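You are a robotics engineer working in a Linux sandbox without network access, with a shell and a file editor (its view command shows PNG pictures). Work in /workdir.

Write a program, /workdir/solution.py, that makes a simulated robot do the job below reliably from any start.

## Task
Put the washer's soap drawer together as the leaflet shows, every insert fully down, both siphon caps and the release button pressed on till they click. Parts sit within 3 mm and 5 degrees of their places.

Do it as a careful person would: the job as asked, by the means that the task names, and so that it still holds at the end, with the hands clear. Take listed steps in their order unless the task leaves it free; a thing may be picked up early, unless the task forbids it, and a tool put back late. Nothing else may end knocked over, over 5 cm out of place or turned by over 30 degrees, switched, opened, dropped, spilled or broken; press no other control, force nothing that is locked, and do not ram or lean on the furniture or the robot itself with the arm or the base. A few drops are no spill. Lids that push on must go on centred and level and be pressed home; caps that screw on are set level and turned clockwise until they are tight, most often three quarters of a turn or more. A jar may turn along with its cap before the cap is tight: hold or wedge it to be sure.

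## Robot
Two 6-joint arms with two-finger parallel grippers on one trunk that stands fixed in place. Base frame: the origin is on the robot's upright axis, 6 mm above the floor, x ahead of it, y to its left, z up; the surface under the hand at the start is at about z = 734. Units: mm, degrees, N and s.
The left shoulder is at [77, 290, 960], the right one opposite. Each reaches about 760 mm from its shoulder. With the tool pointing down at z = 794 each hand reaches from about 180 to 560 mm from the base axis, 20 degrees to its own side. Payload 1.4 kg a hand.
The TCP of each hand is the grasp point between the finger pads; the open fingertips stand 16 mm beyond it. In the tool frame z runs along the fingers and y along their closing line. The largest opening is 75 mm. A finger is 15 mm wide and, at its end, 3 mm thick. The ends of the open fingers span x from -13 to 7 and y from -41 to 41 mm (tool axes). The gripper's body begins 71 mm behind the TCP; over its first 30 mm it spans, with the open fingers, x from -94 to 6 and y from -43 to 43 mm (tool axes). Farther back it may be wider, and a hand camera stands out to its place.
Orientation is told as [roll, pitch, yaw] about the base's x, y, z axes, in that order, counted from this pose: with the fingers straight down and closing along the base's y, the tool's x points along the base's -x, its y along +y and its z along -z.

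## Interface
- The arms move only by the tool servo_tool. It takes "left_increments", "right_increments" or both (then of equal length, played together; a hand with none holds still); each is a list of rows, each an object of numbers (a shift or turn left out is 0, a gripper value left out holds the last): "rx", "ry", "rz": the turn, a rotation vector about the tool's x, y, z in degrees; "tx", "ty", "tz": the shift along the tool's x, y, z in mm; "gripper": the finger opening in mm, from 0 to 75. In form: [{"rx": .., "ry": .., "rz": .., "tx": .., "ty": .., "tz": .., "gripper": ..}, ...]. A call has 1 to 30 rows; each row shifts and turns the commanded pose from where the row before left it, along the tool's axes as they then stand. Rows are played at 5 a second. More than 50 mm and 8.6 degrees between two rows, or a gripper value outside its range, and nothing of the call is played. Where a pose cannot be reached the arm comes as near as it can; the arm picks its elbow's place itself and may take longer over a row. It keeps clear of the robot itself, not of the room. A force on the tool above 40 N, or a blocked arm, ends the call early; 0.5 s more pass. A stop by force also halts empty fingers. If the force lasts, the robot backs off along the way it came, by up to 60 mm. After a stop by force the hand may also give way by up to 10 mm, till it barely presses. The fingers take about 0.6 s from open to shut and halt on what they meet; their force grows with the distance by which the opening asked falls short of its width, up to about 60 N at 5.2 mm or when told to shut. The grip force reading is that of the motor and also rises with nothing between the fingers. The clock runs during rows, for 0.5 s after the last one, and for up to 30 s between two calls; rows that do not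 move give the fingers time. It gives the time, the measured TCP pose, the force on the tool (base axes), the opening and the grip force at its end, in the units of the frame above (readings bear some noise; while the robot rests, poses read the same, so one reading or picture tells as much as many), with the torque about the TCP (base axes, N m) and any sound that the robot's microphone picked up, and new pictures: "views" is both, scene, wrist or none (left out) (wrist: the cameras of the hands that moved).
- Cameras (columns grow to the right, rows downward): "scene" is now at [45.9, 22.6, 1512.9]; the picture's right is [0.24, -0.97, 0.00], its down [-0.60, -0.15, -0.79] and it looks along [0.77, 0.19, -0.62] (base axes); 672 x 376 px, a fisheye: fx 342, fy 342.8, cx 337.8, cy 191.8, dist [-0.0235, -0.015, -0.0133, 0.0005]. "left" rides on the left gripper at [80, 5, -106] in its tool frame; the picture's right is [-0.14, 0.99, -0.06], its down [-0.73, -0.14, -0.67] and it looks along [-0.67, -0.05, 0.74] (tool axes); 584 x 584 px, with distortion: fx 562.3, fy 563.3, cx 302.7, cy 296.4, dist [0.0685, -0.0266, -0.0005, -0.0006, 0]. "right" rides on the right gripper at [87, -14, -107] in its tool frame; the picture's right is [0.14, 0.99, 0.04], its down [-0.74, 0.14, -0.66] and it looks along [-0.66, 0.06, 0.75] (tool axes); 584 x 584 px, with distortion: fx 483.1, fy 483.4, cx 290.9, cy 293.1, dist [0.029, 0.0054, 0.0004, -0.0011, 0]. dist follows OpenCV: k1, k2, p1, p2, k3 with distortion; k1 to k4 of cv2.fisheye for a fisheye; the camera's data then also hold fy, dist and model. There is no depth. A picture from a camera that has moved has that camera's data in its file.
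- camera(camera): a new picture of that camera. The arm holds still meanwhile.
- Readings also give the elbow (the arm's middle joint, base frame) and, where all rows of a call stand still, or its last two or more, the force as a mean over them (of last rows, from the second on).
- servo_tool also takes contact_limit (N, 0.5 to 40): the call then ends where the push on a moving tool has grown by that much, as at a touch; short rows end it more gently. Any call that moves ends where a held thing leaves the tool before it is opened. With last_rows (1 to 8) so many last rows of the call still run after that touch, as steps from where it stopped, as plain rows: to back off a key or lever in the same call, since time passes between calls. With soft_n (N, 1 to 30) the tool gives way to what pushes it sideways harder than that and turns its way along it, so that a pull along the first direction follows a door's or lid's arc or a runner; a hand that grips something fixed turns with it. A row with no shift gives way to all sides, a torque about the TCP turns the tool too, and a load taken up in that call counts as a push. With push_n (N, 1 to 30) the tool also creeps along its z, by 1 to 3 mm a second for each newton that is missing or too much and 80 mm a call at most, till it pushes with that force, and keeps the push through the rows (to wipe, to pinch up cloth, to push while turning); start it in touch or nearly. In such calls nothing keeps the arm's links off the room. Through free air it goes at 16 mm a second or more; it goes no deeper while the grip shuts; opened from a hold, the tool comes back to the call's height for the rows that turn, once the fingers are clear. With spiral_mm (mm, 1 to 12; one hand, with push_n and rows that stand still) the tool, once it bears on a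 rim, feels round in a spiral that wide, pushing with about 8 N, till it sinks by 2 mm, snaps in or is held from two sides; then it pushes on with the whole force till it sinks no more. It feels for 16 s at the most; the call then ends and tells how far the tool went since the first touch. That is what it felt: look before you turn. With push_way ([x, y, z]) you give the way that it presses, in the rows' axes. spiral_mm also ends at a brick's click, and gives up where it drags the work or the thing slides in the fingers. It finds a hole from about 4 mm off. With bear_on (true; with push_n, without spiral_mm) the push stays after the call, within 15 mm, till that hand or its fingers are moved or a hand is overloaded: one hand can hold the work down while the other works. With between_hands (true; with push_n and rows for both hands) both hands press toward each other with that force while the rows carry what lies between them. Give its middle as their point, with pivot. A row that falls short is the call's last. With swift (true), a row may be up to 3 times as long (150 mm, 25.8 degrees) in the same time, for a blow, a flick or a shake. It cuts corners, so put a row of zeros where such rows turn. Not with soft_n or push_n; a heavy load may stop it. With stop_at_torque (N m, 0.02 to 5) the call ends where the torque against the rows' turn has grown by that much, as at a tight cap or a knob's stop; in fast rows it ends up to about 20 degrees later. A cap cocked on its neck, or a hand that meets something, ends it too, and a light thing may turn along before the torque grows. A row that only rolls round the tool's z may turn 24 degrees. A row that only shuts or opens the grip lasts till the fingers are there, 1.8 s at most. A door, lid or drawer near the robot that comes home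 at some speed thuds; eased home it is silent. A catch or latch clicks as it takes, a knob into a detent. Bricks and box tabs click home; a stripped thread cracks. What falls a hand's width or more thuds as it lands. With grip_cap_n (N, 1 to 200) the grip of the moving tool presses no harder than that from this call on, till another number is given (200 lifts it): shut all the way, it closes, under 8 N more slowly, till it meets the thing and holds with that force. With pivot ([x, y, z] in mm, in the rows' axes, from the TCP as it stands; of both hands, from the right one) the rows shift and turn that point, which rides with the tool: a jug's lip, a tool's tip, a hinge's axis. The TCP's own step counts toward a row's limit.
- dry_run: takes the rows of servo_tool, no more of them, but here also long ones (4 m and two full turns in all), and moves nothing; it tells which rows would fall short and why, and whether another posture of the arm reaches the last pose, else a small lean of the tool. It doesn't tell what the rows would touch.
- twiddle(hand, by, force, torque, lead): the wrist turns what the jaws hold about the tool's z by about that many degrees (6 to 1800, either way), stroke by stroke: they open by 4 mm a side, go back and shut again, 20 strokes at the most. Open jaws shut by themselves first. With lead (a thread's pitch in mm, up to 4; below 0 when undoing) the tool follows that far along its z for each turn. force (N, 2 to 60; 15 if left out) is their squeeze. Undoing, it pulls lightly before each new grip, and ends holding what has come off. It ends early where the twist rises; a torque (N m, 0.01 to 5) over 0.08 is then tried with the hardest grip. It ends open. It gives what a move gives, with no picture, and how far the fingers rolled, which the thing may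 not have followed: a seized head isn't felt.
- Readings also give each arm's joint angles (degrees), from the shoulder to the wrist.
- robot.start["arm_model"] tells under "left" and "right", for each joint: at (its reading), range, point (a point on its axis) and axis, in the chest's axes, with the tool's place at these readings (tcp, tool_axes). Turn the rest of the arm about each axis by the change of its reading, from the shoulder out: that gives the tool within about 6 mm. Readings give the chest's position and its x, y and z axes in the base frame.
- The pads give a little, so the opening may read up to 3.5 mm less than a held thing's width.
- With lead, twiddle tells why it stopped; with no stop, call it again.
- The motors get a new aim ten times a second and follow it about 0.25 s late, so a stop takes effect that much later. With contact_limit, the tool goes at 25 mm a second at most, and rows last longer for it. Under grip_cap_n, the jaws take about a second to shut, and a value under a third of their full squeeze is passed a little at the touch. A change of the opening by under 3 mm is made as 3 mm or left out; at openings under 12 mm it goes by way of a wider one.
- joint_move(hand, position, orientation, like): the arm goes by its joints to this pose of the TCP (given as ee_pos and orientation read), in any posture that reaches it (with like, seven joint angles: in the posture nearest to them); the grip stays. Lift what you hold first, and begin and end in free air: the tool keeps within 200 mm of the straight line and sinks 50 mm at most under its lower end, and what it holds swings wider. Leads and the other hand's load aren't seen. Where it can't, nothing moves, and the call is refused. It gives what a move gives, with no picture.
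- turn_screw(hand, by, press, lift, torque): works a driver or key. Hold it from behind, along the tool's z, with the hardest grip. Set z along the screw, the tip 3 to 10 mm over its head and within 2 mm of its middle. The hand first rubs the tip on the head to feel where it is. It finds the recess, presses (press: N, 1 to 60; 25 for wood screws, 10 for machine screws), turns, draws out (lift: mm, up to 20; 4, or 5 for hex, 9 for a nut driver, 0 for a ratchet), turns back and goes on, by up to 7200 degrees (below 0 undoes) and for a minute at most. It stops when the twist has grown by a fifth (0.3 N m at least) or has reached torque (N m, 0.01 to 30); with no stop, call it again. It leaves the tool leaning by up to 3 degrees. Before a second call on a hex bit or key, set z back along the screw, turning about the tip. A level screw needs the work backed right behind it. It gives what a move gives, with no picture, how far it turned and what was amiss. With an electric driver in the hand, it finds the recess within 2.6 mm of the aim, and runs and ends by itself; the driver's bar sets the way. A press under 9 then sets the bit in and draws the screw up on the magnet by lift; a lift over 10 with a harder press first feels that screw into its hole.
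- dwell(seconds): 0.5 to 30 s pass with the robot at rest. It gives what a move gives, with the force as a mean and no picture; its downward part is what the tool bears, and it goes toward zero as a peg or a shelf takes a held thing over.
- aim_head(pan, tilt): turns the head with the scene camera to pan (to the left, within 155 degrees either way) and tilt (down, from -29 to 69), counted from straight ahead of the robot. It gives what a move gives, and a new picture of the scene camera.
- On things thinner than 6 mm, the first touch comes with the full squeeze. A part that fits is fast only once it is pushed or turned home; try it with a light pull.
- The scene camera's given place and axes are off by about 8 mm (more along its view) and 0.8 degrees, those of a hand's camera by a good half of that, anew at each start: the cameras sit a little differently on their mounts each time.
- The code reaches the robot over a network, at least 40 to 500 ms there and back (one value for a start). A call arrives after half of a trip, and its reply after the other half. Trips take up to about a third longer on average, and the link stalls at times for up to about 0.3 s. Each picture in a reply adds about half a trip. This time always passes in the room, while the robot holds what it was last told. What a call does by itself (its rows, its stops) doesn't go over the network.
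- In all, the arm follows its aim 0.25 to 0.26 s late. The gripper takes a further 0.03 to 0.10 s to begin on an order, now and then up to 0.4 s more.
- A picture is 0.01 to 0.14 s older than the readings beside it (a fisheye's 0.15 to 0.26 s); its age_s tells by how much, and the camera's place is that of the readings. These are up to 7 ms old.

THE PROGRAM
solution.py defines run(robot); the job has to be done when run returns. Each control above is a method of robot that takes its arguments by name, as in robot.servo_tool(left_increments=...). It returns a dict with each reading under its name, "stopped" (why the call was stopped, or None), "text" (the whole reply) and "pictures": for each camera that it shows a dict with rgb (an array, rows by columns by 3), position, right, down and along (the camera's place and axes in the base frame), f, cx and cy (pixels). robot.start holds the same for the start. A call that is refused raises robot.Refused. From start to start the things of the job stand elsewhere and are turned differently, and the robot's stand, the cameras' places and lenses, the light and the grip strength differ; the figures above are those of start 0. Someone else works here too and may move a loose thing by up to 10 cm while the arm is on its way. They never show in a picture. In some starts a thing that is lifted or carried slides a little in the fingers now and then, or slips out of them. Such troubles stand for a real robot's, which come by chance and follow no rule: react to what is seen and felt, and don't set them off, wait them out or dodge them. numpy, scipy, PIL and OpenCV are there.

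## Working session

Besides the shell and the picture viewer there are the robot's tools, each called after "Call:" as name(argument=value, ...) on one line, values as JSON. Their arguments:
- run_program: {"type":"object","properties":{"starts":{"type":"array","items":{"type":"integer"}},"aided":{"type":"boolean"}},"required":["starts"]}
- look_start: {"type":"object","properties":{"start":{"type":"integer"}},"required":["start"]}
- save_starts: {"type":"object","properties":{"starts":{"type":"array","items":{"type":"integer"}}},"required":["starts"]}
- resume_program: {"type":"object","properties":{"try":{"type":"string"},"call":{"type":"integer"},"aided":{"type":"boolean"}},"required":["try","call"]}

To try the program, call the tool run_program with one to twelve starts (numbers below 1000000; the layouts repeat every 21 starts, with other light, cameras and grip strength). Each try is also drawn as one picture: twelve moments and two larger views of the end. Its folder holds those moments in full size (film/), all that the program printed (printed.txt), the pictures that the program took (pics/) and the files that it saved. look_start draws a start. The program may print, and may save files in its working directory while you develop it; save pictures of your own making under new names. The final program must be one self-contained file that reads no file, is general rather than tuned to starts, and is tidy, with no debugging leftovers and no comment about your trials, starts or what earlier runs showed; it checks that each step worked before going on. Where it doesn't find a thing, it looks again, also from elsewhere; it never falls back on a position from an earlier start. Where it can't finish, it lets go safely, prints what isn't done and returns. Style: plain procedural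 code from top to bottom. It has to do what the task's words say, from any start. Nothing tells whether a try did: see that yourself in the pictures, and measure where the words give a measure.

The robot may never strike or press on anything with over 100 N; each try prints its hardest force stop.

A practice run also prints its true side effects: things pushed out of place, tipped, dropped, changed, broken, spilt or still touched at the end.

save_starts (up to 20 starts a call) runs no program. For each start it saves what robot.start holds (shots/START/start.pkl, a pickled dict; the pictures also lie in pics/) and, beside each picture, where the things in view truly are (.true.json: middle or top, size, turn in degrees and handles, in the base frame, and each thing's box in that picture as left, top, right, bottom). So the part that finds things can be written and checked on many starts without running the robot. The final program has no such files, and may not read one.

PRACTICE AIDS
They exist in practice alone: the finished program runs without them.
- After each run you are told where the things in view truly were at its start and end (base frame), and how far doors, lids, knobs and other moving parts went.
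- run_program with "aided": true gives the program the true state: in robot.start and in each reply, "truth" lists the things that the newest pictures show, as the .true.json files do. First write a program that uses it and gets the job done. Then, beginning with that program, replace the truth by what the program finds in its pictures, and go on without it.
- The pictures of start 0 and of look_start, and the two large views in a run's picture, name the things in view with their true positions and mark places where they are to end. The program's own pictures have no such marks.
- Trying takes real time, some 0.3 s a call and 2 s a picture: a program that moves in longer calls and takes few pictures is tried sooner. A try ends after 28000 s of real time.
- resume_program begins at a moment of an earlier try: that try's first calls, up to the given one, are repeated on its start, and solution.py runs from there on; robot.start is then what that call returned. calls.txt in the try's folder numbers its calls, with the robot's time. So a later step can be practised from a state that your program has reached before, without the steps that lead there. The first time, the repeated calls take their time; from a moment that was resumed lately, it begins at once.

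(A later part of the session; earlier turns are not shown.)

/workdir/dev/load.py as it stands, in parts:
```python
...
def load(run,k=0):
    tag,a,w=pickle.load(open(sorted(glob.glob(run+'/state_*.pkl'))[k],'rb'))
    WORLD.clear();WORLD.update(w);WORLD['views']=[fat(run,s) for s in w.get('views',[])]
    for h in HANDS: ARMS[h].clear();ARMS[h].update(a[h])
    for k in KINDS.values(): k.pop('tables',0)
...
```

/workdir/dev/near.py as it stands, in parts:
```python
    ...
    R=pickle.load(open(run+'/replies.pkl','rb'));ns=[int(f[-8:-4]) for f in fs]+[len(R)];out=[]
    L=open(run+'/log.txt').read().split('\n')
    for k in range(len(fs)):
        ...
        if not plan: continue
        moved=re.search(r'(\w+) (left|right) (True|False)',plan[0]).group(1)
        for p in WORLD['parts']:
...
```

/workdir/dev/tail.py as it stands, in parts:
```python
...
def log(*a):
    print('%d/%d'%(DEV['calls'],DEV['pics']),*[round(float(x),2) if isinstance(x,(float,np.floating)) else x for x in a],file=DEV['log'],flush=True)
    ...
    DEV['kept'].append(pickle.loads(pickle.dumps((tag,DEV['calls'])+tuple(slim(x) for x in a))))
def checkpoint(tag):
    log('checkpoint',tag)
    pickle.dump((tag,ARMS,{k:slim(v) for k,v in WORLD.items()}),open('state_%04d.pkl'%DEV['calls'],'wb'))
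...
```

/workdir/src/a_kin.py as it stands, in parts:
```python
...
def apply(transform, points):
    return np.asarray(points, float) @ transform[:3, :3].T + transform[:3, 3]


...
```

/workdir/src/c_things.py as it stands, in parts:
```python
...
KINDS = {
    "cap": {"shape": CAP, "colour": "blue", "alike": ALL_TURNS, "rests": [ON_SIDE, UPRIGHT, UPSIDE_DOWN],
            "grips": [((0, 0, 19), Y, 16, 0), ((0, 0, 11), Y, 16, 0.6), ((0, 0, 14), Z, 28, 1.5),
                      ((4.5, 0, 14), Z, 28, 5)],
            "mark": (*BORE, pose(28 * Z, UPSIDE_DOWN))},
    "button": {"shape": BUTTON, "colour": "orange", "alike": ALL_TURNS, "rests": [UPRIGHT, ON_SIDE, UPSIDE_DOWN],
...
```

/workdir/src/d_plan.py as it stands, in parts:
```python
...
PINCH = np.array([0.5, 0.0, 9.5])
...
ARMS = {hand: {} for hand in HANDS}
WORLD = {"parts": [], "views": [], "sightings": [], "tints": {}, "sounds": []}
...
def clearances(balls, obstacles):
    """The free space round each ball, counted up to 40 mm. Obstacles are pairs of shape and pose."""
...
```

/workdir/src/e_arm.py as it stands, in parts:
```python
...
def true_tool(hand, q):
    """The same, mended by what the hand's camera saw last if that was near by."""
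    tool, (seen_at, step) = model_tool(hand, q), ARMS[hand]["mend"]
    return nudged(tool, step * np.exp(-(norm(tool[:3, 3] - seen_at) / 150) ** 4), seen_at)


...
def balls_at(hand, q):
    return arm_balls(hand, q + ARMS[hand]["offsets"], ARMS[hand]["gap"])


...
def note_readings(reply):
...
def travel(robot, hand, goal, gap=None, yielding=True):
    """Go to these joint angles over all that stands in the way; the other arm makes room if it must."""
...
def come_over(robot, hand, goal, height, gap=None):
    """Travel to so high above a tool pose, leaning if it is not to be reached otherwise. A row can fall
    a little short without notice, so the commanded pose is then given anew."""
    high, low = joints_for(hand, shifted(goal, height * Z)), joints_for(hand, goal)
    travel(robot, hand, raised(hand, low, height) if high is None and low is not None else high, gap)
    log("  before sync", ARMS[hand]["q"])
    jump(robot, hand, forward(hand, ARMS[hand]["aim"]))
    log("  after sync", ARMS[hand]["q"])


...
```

```bash
cd /workdir && cat > /tmp/t7.py <<'E'
exec(open('/workdir/dev/load.py').read())
def show(run,state,i0,h,kind):
    st=sorted(glob.glob(run+'/state_*.pkl'));load(run,[i for i,s in enumerate(st) if s.endswith('%04d.pkl'%state)][0]);R=pickle.load(open(run+'/replies.pkl','rb'))
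    d=[p for p in WORLD['parts'] if p['kind']==kind][0];O=[(KINDS[kind]['shape'],d['pose'])];print(kind,d['pose'][:3,3],WORLD['board'][2,3])
    note_readings(R[i0+2][3]);goal=ARMS[h]['q'];note_readings(R[i0][3]);print('time',R[i0+2][3]['time_s']-R[i0][3]['time_s'],'goal',goal)
    def play(robot,hand,aims,gap=None):
        if hand!=h: return
        ARMS[h]['gap']=gap or 75
        for q in aims:
            B=balls_at(h,q);c=clearances(B,O);T=true_tool(h,q);print(q,apply(T,PINCH),(T@ARMS[h]['mount'])[:3,3],'%.0f'%c.min(),c.argmin(),len(B))
    globals()['play']=play
    travel(None,h,goal,29)
show('runs/051_start2031',212,212,'left','divider')
show('runs/051_start2031',116,116,'right','grille')
E
python /tmp/t7.py
```

```text
divider [470.5 138.3 752.2] 751.8237495637969
time 4.0 goal [-25.4  18.5 130.8 -21.3   7.6   8.1]
[-21.3  30.8  87.3  51.4  -9.7 -53.6] [447.4 171.8 867.7] [433.6 269.8 952. ] 40 0 78
[-21.7  29.4  91.7  44.1  -7.9 -47.4] [453.1 169.4 859.1] [424.  265.8 941.4] 40 0 78
[-22.1  28.1  96.1  36.7  -6.1 -41.1] [458.2 166.7 851.7] [414.1 260.7 929.9] 32 5 78
[-22.5  26.7 100.5  29.4  -4.3 -34.9] [462.6 163.7 845.4] [404.1 254.4 917.9] 23 5 78
[-23.   25.4 105.   22.   -2.4 -28.6] [466.3 160.5 840.3] [394.2 247.  905.4] 16 3 78
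[-23.4  24.  109.4  14.7  -0.6 -22.4] [469.3 157.2 836.5] [384.8 238.4 892.8] 9 1 78
[-23.7  22.9 113.    8.6   0.9 -17.2] [471.3 154.5 834.4] [377.5 230.5 882.5] 6 1 78
[-24.1  21.7 116.7   2.5   2.4 -12. ] [472.9 151.7 833.4] [370.7 221.9 872.6] 5 1 78
[-24.5  20.6 120.4  -3.7   3.9  -6.8] [473.9 149.1 833.6] [364.5 212.7 863.4] 6 1 78
[-24.8  19.5 124.   -9.8   5.4  -1.6] [474.3 146.6 834.8] [359.  203.1 855. ] 9 1 78
[-25.2  18.4 127.7 -15.9   6.9   3.6] [474.1 144.3 837.3] [354.  193.  847.8] 13 1 78
[-25.5  17.2 131.4 -22.    8.4   8.8] [473.3 142.3 841.1] [349.7 182.7 842. ] 18 1 78
[-25.5  17.2 131.4 -22.    8.4   8.8] [473.3 142.3 841.1] [349.7 182.7 842. ] 18 1 78
[-25.5  17.2 131.4 -22.    8.4   8.8] [473.3 142.3 841.1] [349.7 182.7 842. ] 18 1 78
grille [ 693.1 -415.1  750.2] 751.8237495637969
time 9.0 goal [-5.5 69.2 47.4 26.4 -8.3 -8.3]
[  5.8  61.3  37.9  65.2 -21.1 -48.2] [ 609.5 -262.1  861. ] [ 516.4 -183.8  922.8] 40 0 78
[  3.9  62.2  37.9  60.7 -18.8 -41.5] [ 624.  -276.   855.7] [ 523.2 -206.1  915.4] 40 0 78
[  1.9  63.   38.   56.3 -16.6 -34.7] [ 638.4 -291.3  851.2] [ 530.3 -230.   907.5] 40 0 78
[ -0.   63.9  38.   51.8 -14.3 -27.9] [ 652.5 -307.9  847.4] [ 537.8 -255.4  899.3] 40 0 78
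[ -1.9  64.7  38.1  47.3 -12.1 -21.1] [ 666.4 -325.7  844.6] [ 545.7 -282.3  891. ] 40 0 78
[ -3.9  65.6  38.1  42.8  -9.8 -14.3] [ 679.8 -344.8  842.6] [ 554.  -310.5  882.7] 40 0 78
[-5.8 66.5 38.2 38.4 -7.6 -7.6] [ 692.7 -365.1  841.6] [ 562.8 -339.9  874.9] 40 0 78
[-5.5 67.7 41.8 34.2 -8.3 -8.3] [ 691.4 -363.3  814.1] [ 562.2 -336.4  848.6] 40 1 78
[-5.5 68.8 44.8 30.  -8.3 -8.3] [ 691.  -363.3  790.7] [ 561.8 -336.4  825.2] 24 1 78
[-5.5 70.  47.8 25.8 -8.3 -8.3] [ 689.2 -363.2  767.5] [ 559.9 -336.3  802. ] 7 1 78
[-5.5 70.  47.8 25.8 -8.3 -8.3] [ 689.2 -363.2  767.5] [ 559.9 -336.3  802. ] 7 1 78
[-5.5 70.  47.8 25.8 -8.3 -8.3] [ 689.2 -363.2  767.5] [ 559.9 -336.3  802. ] 7 1 78
```

```bash
cd /workdir && cat > dev/bumps.py <<'E'
"""bumps.py runs...: parts that truly moved while no hand was at them (aided runs)"""
import pickle,sys,os,re,numpy as np
for run in sys.argv[1:]:
    if not os.path.exists(run+'/replies.pkl') or not os.path.exists(run+'/log.txt'): continue
    R=pickle.load(open(run+'/replies.pkl','rb'));L=[(int(l.split('/')[0]),l.split(None,1)[1].strip()) for l in open(run+'/log.txt') if re.match(r'\d+/\d+ +\S',l)]
    busy={};kind=None;t0=None
    for c,l in L+[(99999,'checkpoint')]:
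        if l.startswith('PLAN'): kind=re.search(r'(\w+) (left|right)',l).group(1);t0=None
        if kind and t0 is None and l.startswith('after sync'): t0=c
        if l.startswith('checkpoint') and kind:
            if t0: busy.setdefault(kind,[]).append((t0,c))
            kind=None
    last={}
    for i,r in enumerate(R):
        for t in r[3].get('truth',[]) or []:
            n=t['name'].split()[-1]
            if n in('cap','drawer','board'): continue
            c=np.r_[t.get('centre',t.get('top')),t.get('yaw',0)]
            if n in last:
                a,d=last[n][0],c-last[n][1];d[3]=(d[3]+180)%360-180
                if np.abs(d[:3]).max()>2.5 and not any(a<e and i+1>s for s,e in busy.get(n,[])):
                    plan=[l for k,l in L if k<=i+1 and l.startswith('PLAN')][-1:]
                    print(run[5:].replace('_start',' '),n,'calls',a,i+1,last[n][1][:3].astype(int),d.astype(int),[l[:11] for k,l in L if k==i+1][:1],plan and re.search(r'(\w+) (left|right)',plan[0]).group(0))
            last[n]=(i+1,c)
E
python dev/bumps.py runs/02[5-9]* runs/03* runs/04* runs/05* | cut -c1-130 | head -70
```

```text
025 222 button calls 13 14 [ 404 -430  755] [ 2 -1 20  0] ['lift [-0.7 '] button right
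025 222 button calls 14 15 [ 406 -431  775] [ 1 -1 29  0] [] button right
025 222 button calls 15 16 [ 407 -432  804] [ 40 258  26 -37] [] button right
025 222 button calls 19 20 [ 448 -173  830] [  3  -2 -10  -1] ['lined up [ '] button right
025 222 button calls 24 25 [ 452 -177  819] [-2 -1 -3  0] ['land 1.1 [-'] button right
025 222 button calls 25 26 [ 450 -178  816] [-1  0 -4  0] ['land 1.1 [-'] button right
025 222 button calls 27 28 [ 449 -177  811] [-1  0 -5  0] ['land 1.45 ['] button right
025 222 panel calls 48 49 [417 282 793] [-3  1 17  0] ['lift [-0.8 '] panel left
025 222 panel calls 49 50 [414 283 810] [-1  0 29  0] [] panel left
025 222 panel calls 50 51 [413 283 839] [  44 -207   15   92] [] panel left
025 222 panel calls 54 55 [457  76 854] [  1   1 -13   1] [] panel left
025 222 panel calls 58 59 [456  74 841] [1 3 1 1] [] panel left
025 222 panel calls 71 72 [457  72 839] [10  0 -5  0] ['feel 3.7 [-'] panel left
025 222 panel calls 72 73 [467  72 834] [ 0 -1 -3  0] ['land 1.1 [-'] panel left
025 222 panel calls 73 74 [467  71 831] [  3   0 -13  -1] ['push 0.0 [-'] panel left
025 222 panel calls 74 75 [470  71 818] [  0   0 -13   0] ['push 0.0 [-'] panel left
025 222 panel calls 75 76 [470  71 805] [  0   0 -11   0] ['push 0.0 [-'] panel left
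026 226 divider calls 233 234 [454 185 785] [ 0  0 21  1] ['lift [-0.3 '] divider left
026 226 divider calls 234 235 [454 185 806] [ 1  0 33 -1] [] divider left
026 226 divider calls 236 237 [455 185 839] [  37 -225    6   -2] [] divider left
026 226 divider calls 240 241 [492 -41 845] [  4   5 -10   2] ['lined up [ '] divider left
026 226 divider calls 243 244 [496 -36 835] [ 3 -1  1  0] [] divider left
026 226 divider calls 245 246 [498 -35 835] [ 0  1 -3  0] ['land 1.1 [ '] divider left
026 226 divider calls 275 276 [497 -35 831] [ 0  0 17  0] ['lift [-0.6 '] divider left
026 226 divider calls 276 277 [497 -35 848] [-3 -1 -2 -1] [] divider left
026 226 divider calls 280 281 [494 -36 846] [ 3 -2 -8  0] ['lined up [ '] divider left
026 226 divider calls 283 284 [497 -38 838] [-1  1 -6  0] ['land 1.1 [-'] divider left
026 226 divider calls 285 286 [496 -37 830] [-2 -1 -5  0] ['land 1.1 [-'] divider left
026 226 divider calls 286 287 [494 -38 825] [  1   0 -12   0] ['push 0.0 [-'] divider left
026 226 divider calls 287 288 [495 -38 813] [  0   0 -10   0] ['push 0.0 [-'] divider left
026 226 divider calls 288 289 [495 -38 803] [  0   0 -13   0] ['push 0.0 [-'] divider left
026 226 grille calls 307 308 [ 587 -369  765] [-2  0 16  0] ['lift [-1.3 '] grille right
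026 226 grille calls 308 309 [ 585 -369  781] [-1  0 27  0] [] grille right
026 226 grille calls 310 311 [ 584 -368  808] [-92 277  21  45] [] grille right
026 226 grille calls 314 315 [492 -91 829] [  1  -1 -12   0] ['lined up [ '] grille right
026 226 grille calls 319 320 [495 -93 817] [-1 -1 -5  0] ['land 1.1 [-'] grille right
026 226 grille calls 324 325 [494 -93 812] [-3 -1 -6  0] ['feel 3.7 [ '] grille right
026 226 gate calls 349 350 [559 179 785] [ 0  0 15  0] ['lift [-0.6 '] gate left
026 226 gate calls 350 351 [559 179 800] [ 2 -1 32  0] [] gate left
026 226 gate calls 352 353 [560 178 832] [-125 -189    6    0] [] gate left
026 226 gate calls 356 357 [435 -11 838] [ 5 -1  1  1] ['lined up [ '] gate left
026 226 gate calls 366 367 [441 -11 839] [-1  1 -5  0] ['land 1.1 [ '] gate left
026 226 gate calls 367 368 [440 -10 834] [ 0  1 -3  0] ['land 1.1 [ '] gate left
026 226 gate calls 372 373 [440  -9 831] [-4 -1 -3  0] ['feel 3.7 [ '] gate left
026 226 gate calls 373 374 [436 -10 828] [  1   0 -10   0] ['land 1.1 [ '] gate left
026 226 gate calls 374 375 [437 -10 818] [  1   0 -13  -1] ['push 0.0 [-'] gate left
026 226 gate calls 375 376 [438 -10 805] [ 0  0 -9  0] ['push 0.0 [-'] gate left
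026 226 gate calls 376 377 [438 -10 796] [ 0  0 -7  0] ['push 0.0 [-'] gate left
026 226 strainer calls 395 396 [ 450 -233  785] [ 0  0 19  0] ['lift [-0.3 '] strainer right
026 226 strainer calls 396 397 [ 450 -233  804] [ 0  0 30  0] [] strainer right
026 226 strainer calls 398 399 [ 450 -233  834] [-17 116  15  -3] [] strainer right
026 226 strainer calls 402 403 [ 433 -116  849] [  2  -3 -10  -1] ['lined up [-'] strainer right
026 226 strainer calls 407 408 [ 435 -119  839] [-1  0 -5  0] ['land 1.1 [-'] strainer right
026 226 strainer calls 412 413 [ 433 -120  833] [-2 -1 -8  0] ['feel 2.5 [ '] strainer right
026 226 strainer calls 413 414 [ 431 -121  825] [ 0  1 -7  0] ['land 1.1 [ '] strainer right
026 226 strainer calls 414 415 [ 431 -120  818] [  1   0 -10  -1] ['push 0.0 [-'] strainer right
026 226 strainer calls 415 416 [ 432 -120  808] [  0   0 -10   1] ['push 0.0 [-'] strainer right
026 226 strainer calls 416 417 [ 432 -120  798] [ 0  0 -9  0] ['push 0.0 [-'] strainer right
026 226 button calls 440 441 [ 389 -343  761] [ 1 -1 21  0] ['lift [-0.3 '] button right
026 226 button calls 441 442 [ 390 -344  782] [ 2  0 33  0] [] button right
026 226 button calls 442 443 [ 392 -344  815] [ 64 182   7  15] [] button right
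026 226 button calls 446 447 [ 457 -162  822] [ 4 -1 -8 -1] ['lined up [ '] button right
026 226 button calls 452 453 [ 462 -164  813] [-2 -1 -5  0] ['land 1.1 [-'] button right
026 226 button calls 453 454 [ 460 -165  808] [-1  0 -3  0] ['land 1.1 [-'] button right
026 226 button calls 454 455 [ 459 -165  805] [ 0  0 -6  0] ['land 1.1 [ '] button right
026 226 panel calls 484 485 [424 258 787] [-3  0 15  0] ['lift [ 0.  '] panel left
026 226 panel calls 485 486 [421 258 802] [-2  0 26  0] [] panel left
026 226 panel calls 486 487 [419 258 828] [  37 -171   20  -21] [] panel left
026 226 panel calls 490 491 [457  87 848] [ 3  0 -5  0] ['lined up [ '] panel left
026 226 panel calls 495 496 [462  87 843] [-3  1  0  0] [] panel leftTraceback (most recent call last):
  File "/workdir/dev/bumps.py", line 23, in <module>
    print(run[5:].replace('_start',' '),n,'calls',a,i+1,last[n][1][:3].astype(int),d.astype(int),[l[:11] for k,l in L if k==i+1][:1],plan and re.search(r'(\w+) (left|right)',plan[0]).group(0))
    ~~~~~^^^^^^^^^^^^^^^^^^^^^^^^^^^^^^^^^^^^^^^^^^^^^^^^^^^^^^^^^^^^^^^^^^^^^^^^^^^^^^^^^^^^^^^^^^^^^^^^^^^^^^^^^^^^^^^^^^^^^^^^^^^^^^^^^^^^^^^^^^^^^^^^^^^^^^^^^^^^^^^^^^^^^^^^^^^^^^^^^^^^^^^
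BrokenPipeError: [Errno 32] Broken pipe
```

```bash
cd /workdir && ls src && wc -l src/*.py && cat src/e_arm.py
```

```text
a_kin.py
b_vision.py
c_things.py
d_plan.py
e_arm.py
f_look.py
g_find.py
h_handle.py
i_insert.py
z_run.py
   123 src/a_kin.py
   279 src/b_vision.py
   101 src/c_things.py
   324 src/d_plan.py
   297 src/e_arm.py
   276 src/f_look.py
   354 src/g_find.py
   208 src/h_handle.py
   238 src/i_insert.py
    86 src/z_run.py
  2286 total
# ---------------------------------------------------------------------------
# Moving. The joints are springs with dry friction, so each is commanded
# a little beyond where it should stop; that lead is learnt along the way.
# ---------------------------------------------------------------------------
STIFFNESS = np.radians([80.0, 80.0, 80.0, 10.0, 10.0, 10.0])
FIRST_LEADS = np.array([[-0.3, -1.6, -1.0, -0.5, -0.75, -0.8], [0.35, 1.2, 0.6, 0.65, 0.8, 0.8]])
SLOW_FRICTION = np.array([1, 1.35, 1, 1, 1, 1])
SHOULDER, ROLL = np.eye(6)[[1, 5]]
# An arm's errors: joint offsets, sag of the joints under load, the camera's mount, the arm's base.
ERROR_SPREADS = np.array([2, 2, 2, 3, 3, 3] + [0.1, 0.15, 0.15, 1, 1, 0.5] + [4] * 3 + [0.4] * 3 + [2] * 3 + [0.4] * 3)


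class Trouble(Exception):
    """A step did not go as planned."""


def weight_torques(hand, q):
    """Roughly the torques (N m) that hold the arm up."""
    def energy(angles):
        elbow = 264 * np.cos(np.radians(angles[1]))
        wrist = elbow + (turn(Y * (angles[1] + angles[2] - 90)) @ (245, 0, 60))[2]
        return 0.00981 * (0.9 * apply(forward(hand, angles), (-40, 0, -100))[2] + wrist + 1.5 * elbow)
    return (np.array([energy(q + step) for step in np.eye(6) * 0.01]) - energy(q)) / np.radians(0.01)


def model_tool(hand, q, errors=None, torques=None):
    """Where the tool is, by the arm's known errors, when the joints read q."""
    errors = ARMS[hand]["errors"] if errors is None else errors
    torques = weight_torques(hand, q) if torques is None else torques
    return nudged(forward(hand, q + errors[:6] - errors[6:12] * torques), errors[18:], ARM_BASE[hand])


def true_tool(hand, q):
    """The same, mended by what the hand's camera saw last if that was near by."""
    tool, (seen_at, step) = model_tool(hand, q), ARMS[hand]["mend"]
    return nudged(tool, step * np.exp(-(norm(tool[:3, 3] - seen_at) / 150) ** 4), seen_at)


def tool_now(hand):
    return true_tool(hand, ARMS[hand]["q"])


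def joints_for(hand, tool):
    """The joint readings at which the tool really has this pose, or None."""
    q = inverse(hand, tool) - ARMS[hand]["offsets"]
    for _ in range(3):
        if np.isfinite(q).all():
            q = q + inverse(hand, tool) - inverse(hand, true_tool(hand, q))
    return q if (q > JOINT_LOW + 1).all() and (q < JOINT_HIGH - 1).all() and q[2] > 20 else None


def within_reach(hand, goal):
    """A tool pose, leaning outwards a little where the arm would be too nearly stretched."""
    across = unit(np.cross(Z, goal[:3, 3] - ARM_BASE[hand]))
    for lean in range(10):
        tool = nudged(goal, np.r_[0, 0, 0, -lean * across], apply(goal, PINCH))
        q = joints_for(hand, tool)
        if q is not None and q[2] > 32:
            return tool
    return goal


def balls_at(hand, q):
    return arm_balls(hand, q + ARMS[hand]["offsets"], ARMS[hand]["gap"])


def other_hand(hand):
    return HANDS[hand == "left"]


def note_readings(reply):
    WORLD["sounds"] += re.findall(r"snap|click|pop", " ".join(re.findall(r"heard:.*", reply.get("text", ""))))
    for hand in HANDS:
        if hand + "_ee_pos" in reply:
            q = inverse(hand, read_pose(reply, hand))
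            ARMS[hand].update(gap=reply[hand + "_finger_gap"], force=np.array(reply[hand + "_ft_force"]))
            if np.isfinite(q).all():
                ARMS[hand]["q"] = q


def jump(robot, hand, tool):
    """A free move by the joints, which also makes the commanded pose known."""
    angles = Rotation.from_matrix(tool[:3, :3] @ DOWN).as_euler("xyz", degrees=True)
    try:
        note_readings(robot.joint_move(hand=hand, position=tool[:3, 3].tolist(), orientation=angles.tolist()))
    except robot.Refused as refusal:
        raise Trouble(f"a move of the {hand} arm was refused: {refusal}") from refusal
    ARMS[hand].update(aim=inverse(hand, tool), astray=False)


def play(robot, hand, aims, gap=None):
    """Command one set of joint angles after the other."""
    arm, rows = ARMS[hand], []
    for aim in np.clip(aims, JOINT_LOW, JOINT_HIGH):
        whole = inv(forward(hand, arm["aim"])) @ forward(hand, aim)
        count = int(max(norm(whole[:3, 3]) / 47, norm(turn_vector(whole)) / 8.3)) + 1
        tools = [forward(hand, q) for q in np.linspace(arm["aim"], aim, count + 1)]
        for change in (inv(a) @ b for a, b in zip(tools, tools[1:])):
            values = np.r_[change[:3, 3], turn_vector(change)].tolist()
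            rows.append(dict(zip(("tx", "ty", "tz", "rx", "ry", "rz"), values)))
        arm["aim"] = aim
    if gap is not None:
        rows[0]["gripper"] = float(np.clip(gap, 0, WIDE_OPEN))
    for first in range(0, len(rows), 30):
        reply = robot.servo_tool(**{hand + "_increments": rows[first:first + 30]})
        note_readings(reply)
        if reply["stopped"]:
            # A stop also sets the other arm's commanded pose to its measured one.
            ARMS[other_hand(hand)]["aim"] = ARMS[other_hand(hand)]["q"]
        if reply["stopped"] or "out of reach" in reply["text"]:
            arm.update(aim=arm["q"], astray=True)
            raise Trouble(f"the {hand} arm was stopped: {reply['stopped'] or 'out of reach'}")


def lead_for(hand, change, slow=False):
    """The commands' lead that moves joints the way of the change and leaves the others at rest."""
    down, up = ARMS[hand]["leads"]
    way = np.sign(change) * (np.abs(change) > 0.15)
    return (up + down) / 2 + (up - down) / 2 * way * (SLOW_FRICTION if slow else 1)


def relax(robot, hand, gap=None):
    """Gently take the tension out of the joints, and set the fingers."""
    tense, slack = ARMS[hand]["aim"], ARMS[hand]["q"] + lead_for(hand, np.zeros(6))
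    play(robot, hand, list(np.linspace(tense, slack, int(np.abs(tense - slack).max()) + 2)[1:]) + [slack], gap)


def jog(robot, hand, way):
    """The smallest move of the shoulder, down (1) or up (-1). Tells whether the tool was free to go."""
    before, height = ARMS[hand]["q"], tool_now(hand)[2, 3]
    for extra in (0.85, 1.25, 1.8, 2.5):
        play(robot, hand, [before + lead_for(hand, way * SHOULDER) + way * extra * SHOULDER] * 2)
        if way > 0 and ARMS[hand]["force"][2] > 3:
            break
        if way * (ARMS[hand]["q"] - before)[1] > 0.25:
            return way * (height - tool_now(hand)[2, 3]) > 1.2
    return False


def follow(robot, hand, path, stride=35.0, gap=None, learn=True):
    """Go through the joint angles of a path, the tool by about the stride (mm) a row."""
    arm = ARMS[hand]
    corners, aims = [arm["q"]] + list(path), []
    for start, end in zip(corners, corners[1:]):
        sweep = jacobian(hand, (start + end) / 2) @ (end - start)
        count = int(max(norm(sweep[:3]) / stride, norm(sweep[3:]) / min(7.5, stride / 2))) + 1
        aims += list(np.linspace(start, end, count + 1)[1 if aims else 0:] + lead_for(hand, end - start, not learn))
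    play(robot, hand, aims + aims[-1:] * 2, gap)
    if learn:
        for joint in np.flatnonzero(np.abs(corners[-1] - corners[-2]) > 1):
            way = int(corners[-1][joint] > corners[-2][joint])
            surprise = arm["aim"][joint] - arm["q"][joint] - arm["leads"][way, joint]
            arm["leads"][way, joint] += 0.3 * np.clip(surprise, -0.7, 0.7)


def go_straight(robot, hand, goal, stride=10.0):
    start = tool_now(hand)
    step = difference(goal, start, start[:3, 3])
    shares = np.linspace(0, 1, int(norm(step[:3]) / 25) + 2)[1:]
    path = [joints_for(hand, nudged(start, step * share, start[:3, 3])) for share in shares]
    if path[-1] is None:
        raise Trouble(f"the {hand} hand cannot reach its goal")
    follow(robot, hand, [q for q in path if q is not None], stride, learn=False)


def point_slopes(hand, point):
    """The Jacobian of a point that rides with the tool."""
    slopes = jacobian(hand, ARMS[hand]["q"] + ARMS[hand]["offsets"])
    slopes[:3] += np.cross(np.radians(slopes[3:].T), tool_now(hand)[:3, :3] @ point).T
    return slopes


def lead_for_force(hand, point, force):
    """The commands' lead with which a point of the tool exerts a force (N)."""
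    return np.degrees(point_slopes(hand, point)[:3].T @ force) / 1000 / STIFFNESS


def lean_on(robot, hand, bearing, force, twist=0.0):
    """Let the shoulder bear down by so many degrees beyond its friction, while the fingers or what they hold
    exert a force and are twisted about the upright by so many degrees."""
    arm = ARMS[hand]
    point = arm["held"]["in_hand"][:3, 3] if arm["held"] else PINCH
    change = bearing * SHOULDER + twist / point_slopes(hand, point)[5, 5] * ROLL
    aim = arm["q"] + change + lead_for(hand, change) + lead_for_force(hand, point, force)
    aim[1] -= lead_for_force(hand, point, force * Z)[1]
    play(robot, hand, list(np.linspace(arm["aim"], aim, int(np.abs(aim - arm["aim"])[3:].max()) + 2)[1:]) + [aim])


def wrist_change(hand, goal, point, lowered, axes):
    """The change of the wrist's joints that brings a point of the tool in line, along the third of the axes,
    with its place in the goal pose, and the miss that it mends. If the shoulder is yet to lower the tool,
    its arc is allowed for."""
    here, both = tool_now(hand), np.kron(np.eye(2), axes.T)
    slopes, miss = both @ point_slopes(hand, point), both @ difference(goal, here, apply(here, point))
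    rows, joints = ([0, 1, 5, 2], [3, 4, 5, 1]) if lowered else ([0, 1, 5], [3, 4, 5])
    change = np.r_[0, 0, 0, np.linalg.lstsq(slopes[np.ix_(rows, joints)], miss[rows], rcond=0.01)[0][:3]]
    return change, miss - slopes[:, 1] * miss[2] / slopes[2, 1] if lowered else miss


def nudge_wrist(robot, hand, change, boost):
    """Turn the wrist's joints a little. The boost grows for those that lag."""
    before, way = ARMS[hand]["q"], np.sign(change) * (np.abs(change) > (1, 1, 1, 0.06, 0.08, 0.25))
    sides = (way > 0).astype(int), np.arange(6)
    change = np.clip(change, -2, 2) * np.abs(way)
    play(robot, hand, [before + change + lead_for(hand, way) + way * boost[sides]] * 2)
    boost[sides] += 0.8 * np.clip(way * (before + change - ARMS[hand]["q"]), -0.3, 0.5)


def settle(robot, hand, goal, point=PINCH, tolerance=1.0, lowered=False, axes=np.eye(3), tries=7):
    """Bring a point of the tool over its place in the goal pose. The large joints move in jerks,
    so this is left to the wrist."""
    boost = np.zeros((2, 6))
    for _ in range(tries):
        change, miss = wrist_change(hand, goal, point, lowered, axes)
        if norm(miss[:2]) < tolerance and abs(miss[5]) < tolerance:
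            break
        nudge_wrist(robot, hand, change, boost)


def raised(hand, q, height):
    """Joint angles with the tool so much higher, leaning outwards as far as the wrist needs it."""
    tool, across = forward(hand, q), turn(Z * q[0]) @ Y
    for lean in range(0, 60, 4):
        high = inverse(hand, nudged(tool, np.r_[height * Z, -lean * across], tool[:3, 3]))
        if (high > np.minimum(q, JOINT_LOW + 3) - 0.1).all() and (high < np.maximum(q, JOINT_HIGH - 3) + 0.1).all() \
                and high[2] > min(q[2] - 1, 30):
            return high
    return q - (0, height / 8, 0, 0, 0, 0)


def path_room(hand, path, obstacles):
    """The least free space of an arm along a path of joint angles."""
    poses = np.vstack([np.linspace(a, b, int(np.abs((b - a) * (2, 2, 2, 1, 1, 0.6)).max() / 3) + 2)
                       for a, b in zip(path, path[1:])])
    balls = np.vstack([balls_at(hand, q) for q in poses])
    other = balls_at(other_hand(hand), ARMS[other_hand(hand)]["q"])
    return clearances(balls, obstacles + [(GROUND, WORLD["board"])]).min(), ball_gap(balls, other)


def parked(hand):
    return inverse(hand, pose((270, 450 * SIDE[hand], 980), DOWN))


def get_clear(robot, hand):
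    """After a stop, go up into free air and make the commanded pose known again. The other arm gives way if it must."""
    try:
        rise(robot, hand, 70)
    except Trouble:
        other = other_hand(hand)
        follow(robot, other, [raised(other, ARMS[other]["q"], 30) + (12 * SIDE[other], 0, 0, 0, 0, 0)], 10, learn=False)
        rise(robot, hand, 40)
    jump(robot, hand, forward(hand, np.clip(ARMS[hand]["q"], JOINT_LOW + 2, JOINT_HIGH - 2)))


def travel(robot, hand, goal, gap=None, yielding=True):
    """Go to these joint angles over all that stands in the way; the other arm makes room if it must."""
    if goal is None:
        raise Trouble(f"the {hand} hand cannot reach its goal")
    if ARMS[hand]["astray"]:
        get_clear(robot, hand)
    start, obstacles, choices = ARMS[hand]["q"], obstacles_besides(), []
    wanted = min(18, path_room(hand, [start] * 2, obstacles)[0] - 3, path_room(hand, [goal] * 2, obstacles)[0] - 3)
    least = 30 if norm((forward(hand, goal) - forward(hand, start))[:2]) < 50 else 85
    for height, drawn_in in ((least, 0), (110, 0), (140, 0), (100, 25), (180, 0), (150, 45), (60, 0)):
        ends = [raised(hand, q, max(WORLD["board"][2, 3] + height - (balls_at(hand, q) @ (0, 0, 1, -1)).min(), 0))
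                for q in (start, goal)]
        over = [ends[0], (ends[0] + ends[1]) / 2 + drawn_in * np.array([0, -1, 1, 0, 0, 0]), ends[1]]
        path = [start] + over + [goal]
        room, apart = path_room(hand, path, obstacles)
        margin = min(room - wanted, path_room(hand, over, obstacles)[0] - 18, FAR if yielding else apart - 30)
        choices.append((margin, apart, path))
        if margin >= 0:
            break
    margin, apart, path = max(choices, key=lambda choice: choice[0])
    if margin < -15:
        raise Trouble(f"there is no free way for the {hand} hand")
    if apart < 65 and yielding and norm(goal - parked(hand)) > 1:
        travel(robot, other_hand(hand), parked(other_hand(hand)))
    follow(robot, hand, [q for before, q in zip(path, path[1:]) if np.abs(q - before).max() > 0.01] or [goal], gap=gap)


def come_over(robot, hand, goal, height, gap=None):
    """Travel to so high above a tool pose, leaning if it is not to be reached otherwise. A row can fall
    a little short without notice, so the commanded pose is then given anew."""
    high, low = joints_for(hand, shifted(goal, height * Z)), joints_for(hand, goal)
    travel(robot, hand, raised(hand, low, height) if high is None and low is not None else high, gap)
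    log("  before sync", ARMS[hand]["q"])
    jump(robot, hand, forward(hand, ARMS[hand]["aim"]))
    log("  after sync", ARMS[hand]["q"])


def rise(robot, hand, height, stride=10.0):
    """Lift the tool straight up."""
    heights = np.linspace(0, height, int(height / 25) + 2)[1:]
    follow(robot, hand, [raised(hand, ARMS[hand]["q"], h) for h in heights], stride, learn=False)
```

```bash
cd /workdir && cat src/h_handle.py src/z_run.py
```

```text
# ---------------------------------------------------------------------------
# Taking parts and setting them down
# ---------------------------------------------------------------------------
def lose(part):
    """Note that a part's pose is no longer known."""
    for hand, arm in ARMS.items():
        if arm["held"] is part:
            part["pose"], arm["held"] = tool_now(hand) @ part["in_hand"], None
    part["last"] = np.r_[part["pose"][:2, 3], WORLD["board"][2, 3]]
    part["pose"] = None
    return Trouble(f"the {part['kind']} is not where it should be")


def check_hold(hand):
    part = ARMS[hand]["held"]
    if ARMS[hand]["gap"] < max(part["width"] / 2 - 1, 0.6):
        raise lose(part)


def lift(robot, hand, height):
    """Lift the held part straight up, unless it holds fast."""
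    relax(robot, hand)
    rise(robot, hand, 20, 6)
    log("lift", ARMS[hand]["force"])
    if ARMS[hand]["force"][2] < -8:
        kind = ARMS[hand]["held"]["kind"]
        let_go(robot, hand, 10)
        raise Trouble(f"the {kind} does not come free")
    if height > 25:
        rise(robot, hand, height - 20, 8)
    check_hold(hand)


def jog_level(robot, hand, goal, tolerance=3.0):
    """Jog the fingers to their height in the goal pose, as far as they are free to go. Gives their miss."""
    for jogs_left in range(3, -1, -1):
        miss = apply(tool_now(hand) - goal, PINCH)
        if -2.5 < miss[2] < tolerance or not jogs_left or not jog(robot, hand, np.sign(miss[2])):
            break
    return miss


def descend(robot, hand, goal, tolerance):
    """Lower the open fingers round a part, anew if one comes down on top of it. Tells whether they got there."""
    tips = placed_balls(goal, hand_balls(hand, ARMS[hand]["gap"]))
    floor, aim = max((ground_height(tips[:, :3]) - tips @ (0, 0, 1, -1)).max(), 0), goal
    for _ in range(3):
        settle(robot, hand, goal, tolerance=tolerance)
        go_straight(robot, hand, aim, 8)
        miss = jog_level(robot, hand, goal)
        log("  descend", miss, floor)
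        if miss[2] < floor + 5.5:
            settle(robot, hand, goal, tolerance=1.3, tries=4)
            return True
        rise(robot, hand, 20)
        aim = shifted(aim, miss * (-0.7, -0.7, 0))
    return False


def scoop(robot, hand, goal, gap):
    """Narrow fingers whose closing line slopes, and slide them down and on till the part lies deep between them."""
    upward, miss = goal[:3, 1] * np.sign(goal[2, 1]), apply(tool_now(hand) - goal, PINCH)
    play(robot, hand, [ARMS[hand]["aim"]] * 2, gap)
    for force in (1, 2, 2.6, 3.3, 4.2, 5.3, 6.5):
        lean_on(robot, hand, 1.5 * (miss[2] > 2), force * unit(upward * (1, 1, 0)))
        miss = apply(tool_now(hand) - goal, PINCH)
        log("  sloping", force, miss, miss @ upward, ARMS[hand]["force"])
        if miss @ upward > (1 if force < 2 else -1) or force > 13 * upward[2] - 0.5:
            break


def grasp(robot, part, move, goal):
    """Shut the fingers, which stand near the goal pose, on a part. Tells whether they hold it."""
    hand = move["hand"]
    grip, width, _ = (column[move["grip"]] for column in grip_table(hand, part["kind"]))
    relax(robot, hand, min(width + 16, move["opening"]))
    if part["pose"] is not None:
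        jog_level(robot, hand, straddling(goal, ARMS[hand]["gap"] - width), 3.7)
        if abs(goal[2, 1]) > 0.15:
            scoop(robot, hand, goal, width + 5)
    play(robot, hand, [ARMS[hand]["aim"]] * 3, 0)
    log("gripped", ARMS[hand]["gap"], difference(tool_now(hand), goal, apply(goal, PINCH)))
    if not max(width - 4.5, 0.6) < ARMS[hand]["gap"] < width + 2:
        relax(robot, hand, move["opening"])
        return False
    slip = apply(inv(tool_now(hand)) @ goal, PINCH) - PINCH
    part.update(pose=None, in_hand=shifted(inv(grip), slip * (1, 0, 1)), width=width, grip=move["grip"])
    ARMS[hand]["held"] = part
    return True


def take(robot, part, move):
    """Come over a part, see where it is from there unless it is hidden, grip it and lift it."""
    hand = move["hand"]
    part.setdefault("bad grips", []).append((hand, move["grip"]))
    goal = move["start"] @ grip_table(hand, part["kind"])[0][move["grip"]]
    come_over(robot, hand, within_reach(hand, goal), 30, move["opening"])
    view = registered(hand_view(robot, hand))
    if in_sight(view, apply(part["pose"], KINDS[part["kind"]]["shape"]["filling"]), screens_for(part)).mean() > 0.45:
        fit = track_lying(part, [view], 0.1)
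        log("take", part["kind"], fit["merit"], fit["count"], difference(fit["pose"], part["pose"], fit["pivot"]))
        if fit["merit"] < 0.3:
            raise lose(part)
        pinch = apply(goal, PINCH)
        goal = nudged(goal, difference(fit["pose"], part["pose"], pinch) * (1, 1, 1, 0, 0, 1), pinch)
    goal, spare = within_reach(hand, goal), move["opening"] - grip_table(hand, part["kind"])[1][move["grip"]]
    if norm((straddling(goal, spare) - tool_now(hand))[:2, 3]) > 5:
        go_straight(robot, hand, shifted(straddling(goal, spare), 30 * Z))
    if not (descend(robot, hand, straddling(goal, spare), spare / 9) and grasp(robot, part, move, goal)):
        rise(robot, hand, 50)
        raise Trouble(f"the fingers missed the {part['kind']}")
    lift(robot, hand, 50)
    part["bad grips"].pop()


def hand_over(robot, part, move):
    """Hold a part out in the air, and take it with the other hand."""
    taker, giver = move["hand"], other_hand(move["hand"])
    grip, width = grip_table(taker, part["kind"])[0][move["grip"]], part["width"]
    travel(robot, giver, joints_for(giver, move["start"] @ inv(part["in_hand"])))
    travel(robot, taker, joints_for(taker, move["start"] @ grip @ STAND_OFF), move["opening"], False)
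    for _ in range(3):
        check_hold(giver)
        see_in_hand(giver, [hand_view(robot, giver)], 7)
        place, view = tool_now(giver) @ part["in_hand"], hand_view(robot, taker)
        fit = track(part, [view], place, trust([1] * 6), shift_grid(10, 1, *view["pose"][:3, :2].T))
        log("offered", fit["merit"], fit["count"], difference(fit["pose"], place, fit["pivot"]))
        if fit["merit"] > 0.4:
            mend(view, place, fit["pose"])
        go_straight(robot, taker, place @ grip @ pose(-30 * Z))
        go_straight(robot, taker, place @ grip, 7)
        settle(robot, taker, place @ grip, tolerance=1.5, axes=tool_now(taker)[:3, :3], tries=4)
        settle(robot, giver, tool_now(taker) @ inv(part["in_hand"] @ grip), apply(part["in_hand"] @ grip, PINCH), 1.5,
               axes=tool_now(giver)[:3, :3], tries=4)
        if grasp(robot, part, move, tool_now(giver) @ part["in_hand"] @ grip):
            ARMS[giver]["held"] = None
            relax(robot, giver, width + 20)
            go_straight(robot, giver, tool_now(giver) @ STAND_OFF)
            travel(robot, giver, parked(giver))
            return
        go_straight(robot, taker, place @ grip @ STAND_OFF)
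    raise Trouble(f"the {part['kind']} could not be passed to the other hand")


def see_in_hand(hand, views, radius):
    """Find how the held part has slid and turned between the fingers' pads. Tells whether it is to be seen there."""
    part, tool = ARMS[hand]["held"], tool_now(hand)
    x, y, z = tool[:3, :3].T
    planned = inv(grip_table(hand, part["kind"])[0][part["grip"]])
    expected = tool @ nudged(planned, difference(part["in_hand"], planned, PINCH) * (1, 0, 1, 0, 1, 0), PINCH)
    fits = []
    for reach, step in ((radius, 1.0), (16, 1.5)):
        # The button is too squat for a small tilt to show.
        tilt = 0.1 if part["kind"] == "button" else reach / 3
        belief = trust([reach / 3, 0.1, reach / 3, 0.1, tilt, 0.05], tool[:3, :3])
        turns = np.outer(np.arange(-(reach // 2), reach // 2 + 1) * 2.5 * step, y)
        fits.append(track(part, views, expected, belief, shift_grid(reach, step, x, z), turns, apply(tool, PINCH)))
        log("in hand", len(views), fits[-1]["merit"], fits[-1]["count"], difference(inv(tool) @ fits[-1]["pose"], planned, PINCH))
        if fits[-1]["merit"] > 0.48:
            break
    fit = fits[-1] if fits[-1]["merit"] > fits[0]["merit"] + 0.04 else fits[0]
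    if fit["merit"] > 0.3:
        part["in_hand"] = inv(tool) @ fit["pose"]
    return fit["merit"] > 0.3


def let_go(robot, hand, spare):
    part = ARMS[hand]["held"]
    relax(robot, hand)
    part["pose"], ARMS[hand]["held"] = tool_now(hand) @ part["in_hand"], None
    play(robot, hand, [ARMS[hand]["aim"]] * 2, part["width"] + 3)
    relax(robot, hand, part["width"] + spare)
    rise(robot, hand, 50, 7)


def set_down(robot, hand, target):
    """Stand or lay the held part on the ground, in about the target pose."""
    part = ARMS[hand]["held"]
    kind = KINDS[part["kind"]]
    come_over(robot, hand, target @ inv(part["in_hand"]), 25)
    check_hold(hand)
    see_in_hand(hand, [registered(hand_view(robot, hand))], 5)
    goal = target @ inv(part["in_hand"])
    go_straight(robot, hand, goal, 5)
    for _ in range(4):
        if not jog(robot, hand, 1):
            break
    log("down", difference(tool_now(hand), goal, apply(goal, PINCH)), ARMS[hand]["force"])
    let_go(robot, hand, 20)
    rotation = levelled(part["kind"], part["pose"])[:3, :3]
    up = rotation[:, np.abs(rotation[2]).argmax()]
    level = turn_onto(up * np.sign(up[2]), Z) @ rotation
    part["pose"] = resting(kind["shape"], apply(part["pose"], kind["shape"]["middle"]), level)


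def put_aside(robot, hand):
    """Set the held part down wherever that is easiest."""
    part = ARMS[hand]["held"]
    check_hold(hand)
    places = np.vstack(stops_for(part, KINDS[part["kind"]]["rests"]))
    slip = grip_table(hand, part["kind"])[0][part["grip"]] @ part["in_hand"]
    costs = grip_costs(hand, part["kind"], places @ inv(slip), obstacles_besides(), 30, 20, 1)[:, part["grip"]]
    costs += 5 * (places[:, 2, 2] < 0.9)
    if not np.isfinite(costs.min()):
        raise Trouble(f"there is no place to set the {part['kind']} down")
    set_down(robot, hand, places[costs.argmin()])


# ---------------------------------------------------------------------------
# The job
# ---------------------------------------------------------------------------
def is_in_the_way(other, part, step):
    """Whether a part could be brought to its seat if the other were not there."""
    place, other["pose"] = other["pose"], None
    move = plan_move(part, step)
    other["pose"] = place
    return move is not None


def next_move(robot, step):
    """The part to move next for a step, and its move: a part for the step, or else one that is in its way."""
    loose = [part for part in WORLD["parts"] if not part.get("done")]
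    wanted = [part for part in loose if part["kind"] == step["kind"]]
    for part in loose:
        if part["pose"] is None:
            search_for(robot, part)
    seat = apply(WORLD["drawer"], step["seat"])
    wanted.sort(key=lambda part: (not part.get("in work"), norm(part["pose"][:3, 3] - seat)))
    for part in wanted:
        if not inspect(robot, part):
            raise lose(part)
        move = plan_move(part, step)
        if move:
            part["in work"] = True
            return part, move
    spots = np.array([wanted[0]["pose"][:3, 3], seat])
    near = [(norm(part["pose"][:3, 3] - spots, axis=1).min(), part) for part in loose if part is not wanted[0]]
    culprits = ([part for distance, part in near if distance < 250 and is_in_the_way(part, wanted[0], step)]
                or [part for distance, part in near if distance < 80])
    for part in sorted(culprits, key=lambda culprit: REGRIP_COST[culprit["kind"]]):
        move = inspect(robot, part) and plan_move(part, None)
        if move:
            return part, move
    raise Trouble(f"the {step['name']} cannot be gripped where it lies")


def do_step(robot, step):
    """Move parts till this step of the leaflet is done; after a mishap, look again and go on from there."""
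    mishaps = []
    for _ in range(18):
        try:
            for hand in HANDS:
                if ARMS[hand]["held"]:
                    put_aside(robot, hand)
            checkpoint(step["name"])
            part, move = next_move(robot, step)
            log("PLAN", step["name"], part["kind"], move["hand"], move["final"], bool(move["passed_on"]), move["opening"], [round(np.degrees(np.arcsin((move[k] @ grip_table("left", part["kind"])[0][move["grip"]])[2, 0]))) for k in ("start", "target")], move["start"][:3, 3], move["target"][:3, 3])
            take(robot, part, move)
            if move["passed_on"]:
                move = move["passed_on"]
                hand_over(robot, part, move)
            if move["final"]:
                insert(robot, move["hand"], step, move["target"])
                return
            set_down(robot, move["hand"], move["target"])
        except Trouble as trouble:
            log("TROUBLE", trouble)
            mishaps.append(trouble)
            if len(mishaps) > 7:
                raise
    raise Trouble(f"the {step['name']} could not be brought to its place")


def run(robot):
    left_to_do = list(STEPS)
    try:
        get_bearings(robot)
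        survey(robot)
        find_parts(robot)
        for step in STEPS:
            do_step(robot, step)
            left_to_do.pop(0)
    except (Trouble, robot.Refused) as trouble:
        print(f"Stopped because {trouble}. Not done: {', '.join(step['name'] for step in left_to_do)}.")
    for hand in HANDS:
        try:
            if ARMS[hand].get("held"):
                put_aside(robot, hand)
            if "board" in WORLD:
                travel(robot, hand, parked(hand))
        except (Trouble, robot.Refused) as trouble:
            print(f"The {hand} hand is not clear: {trouble}.")
    if not left_to_do:
        print("The soap drawer is put together.")
```

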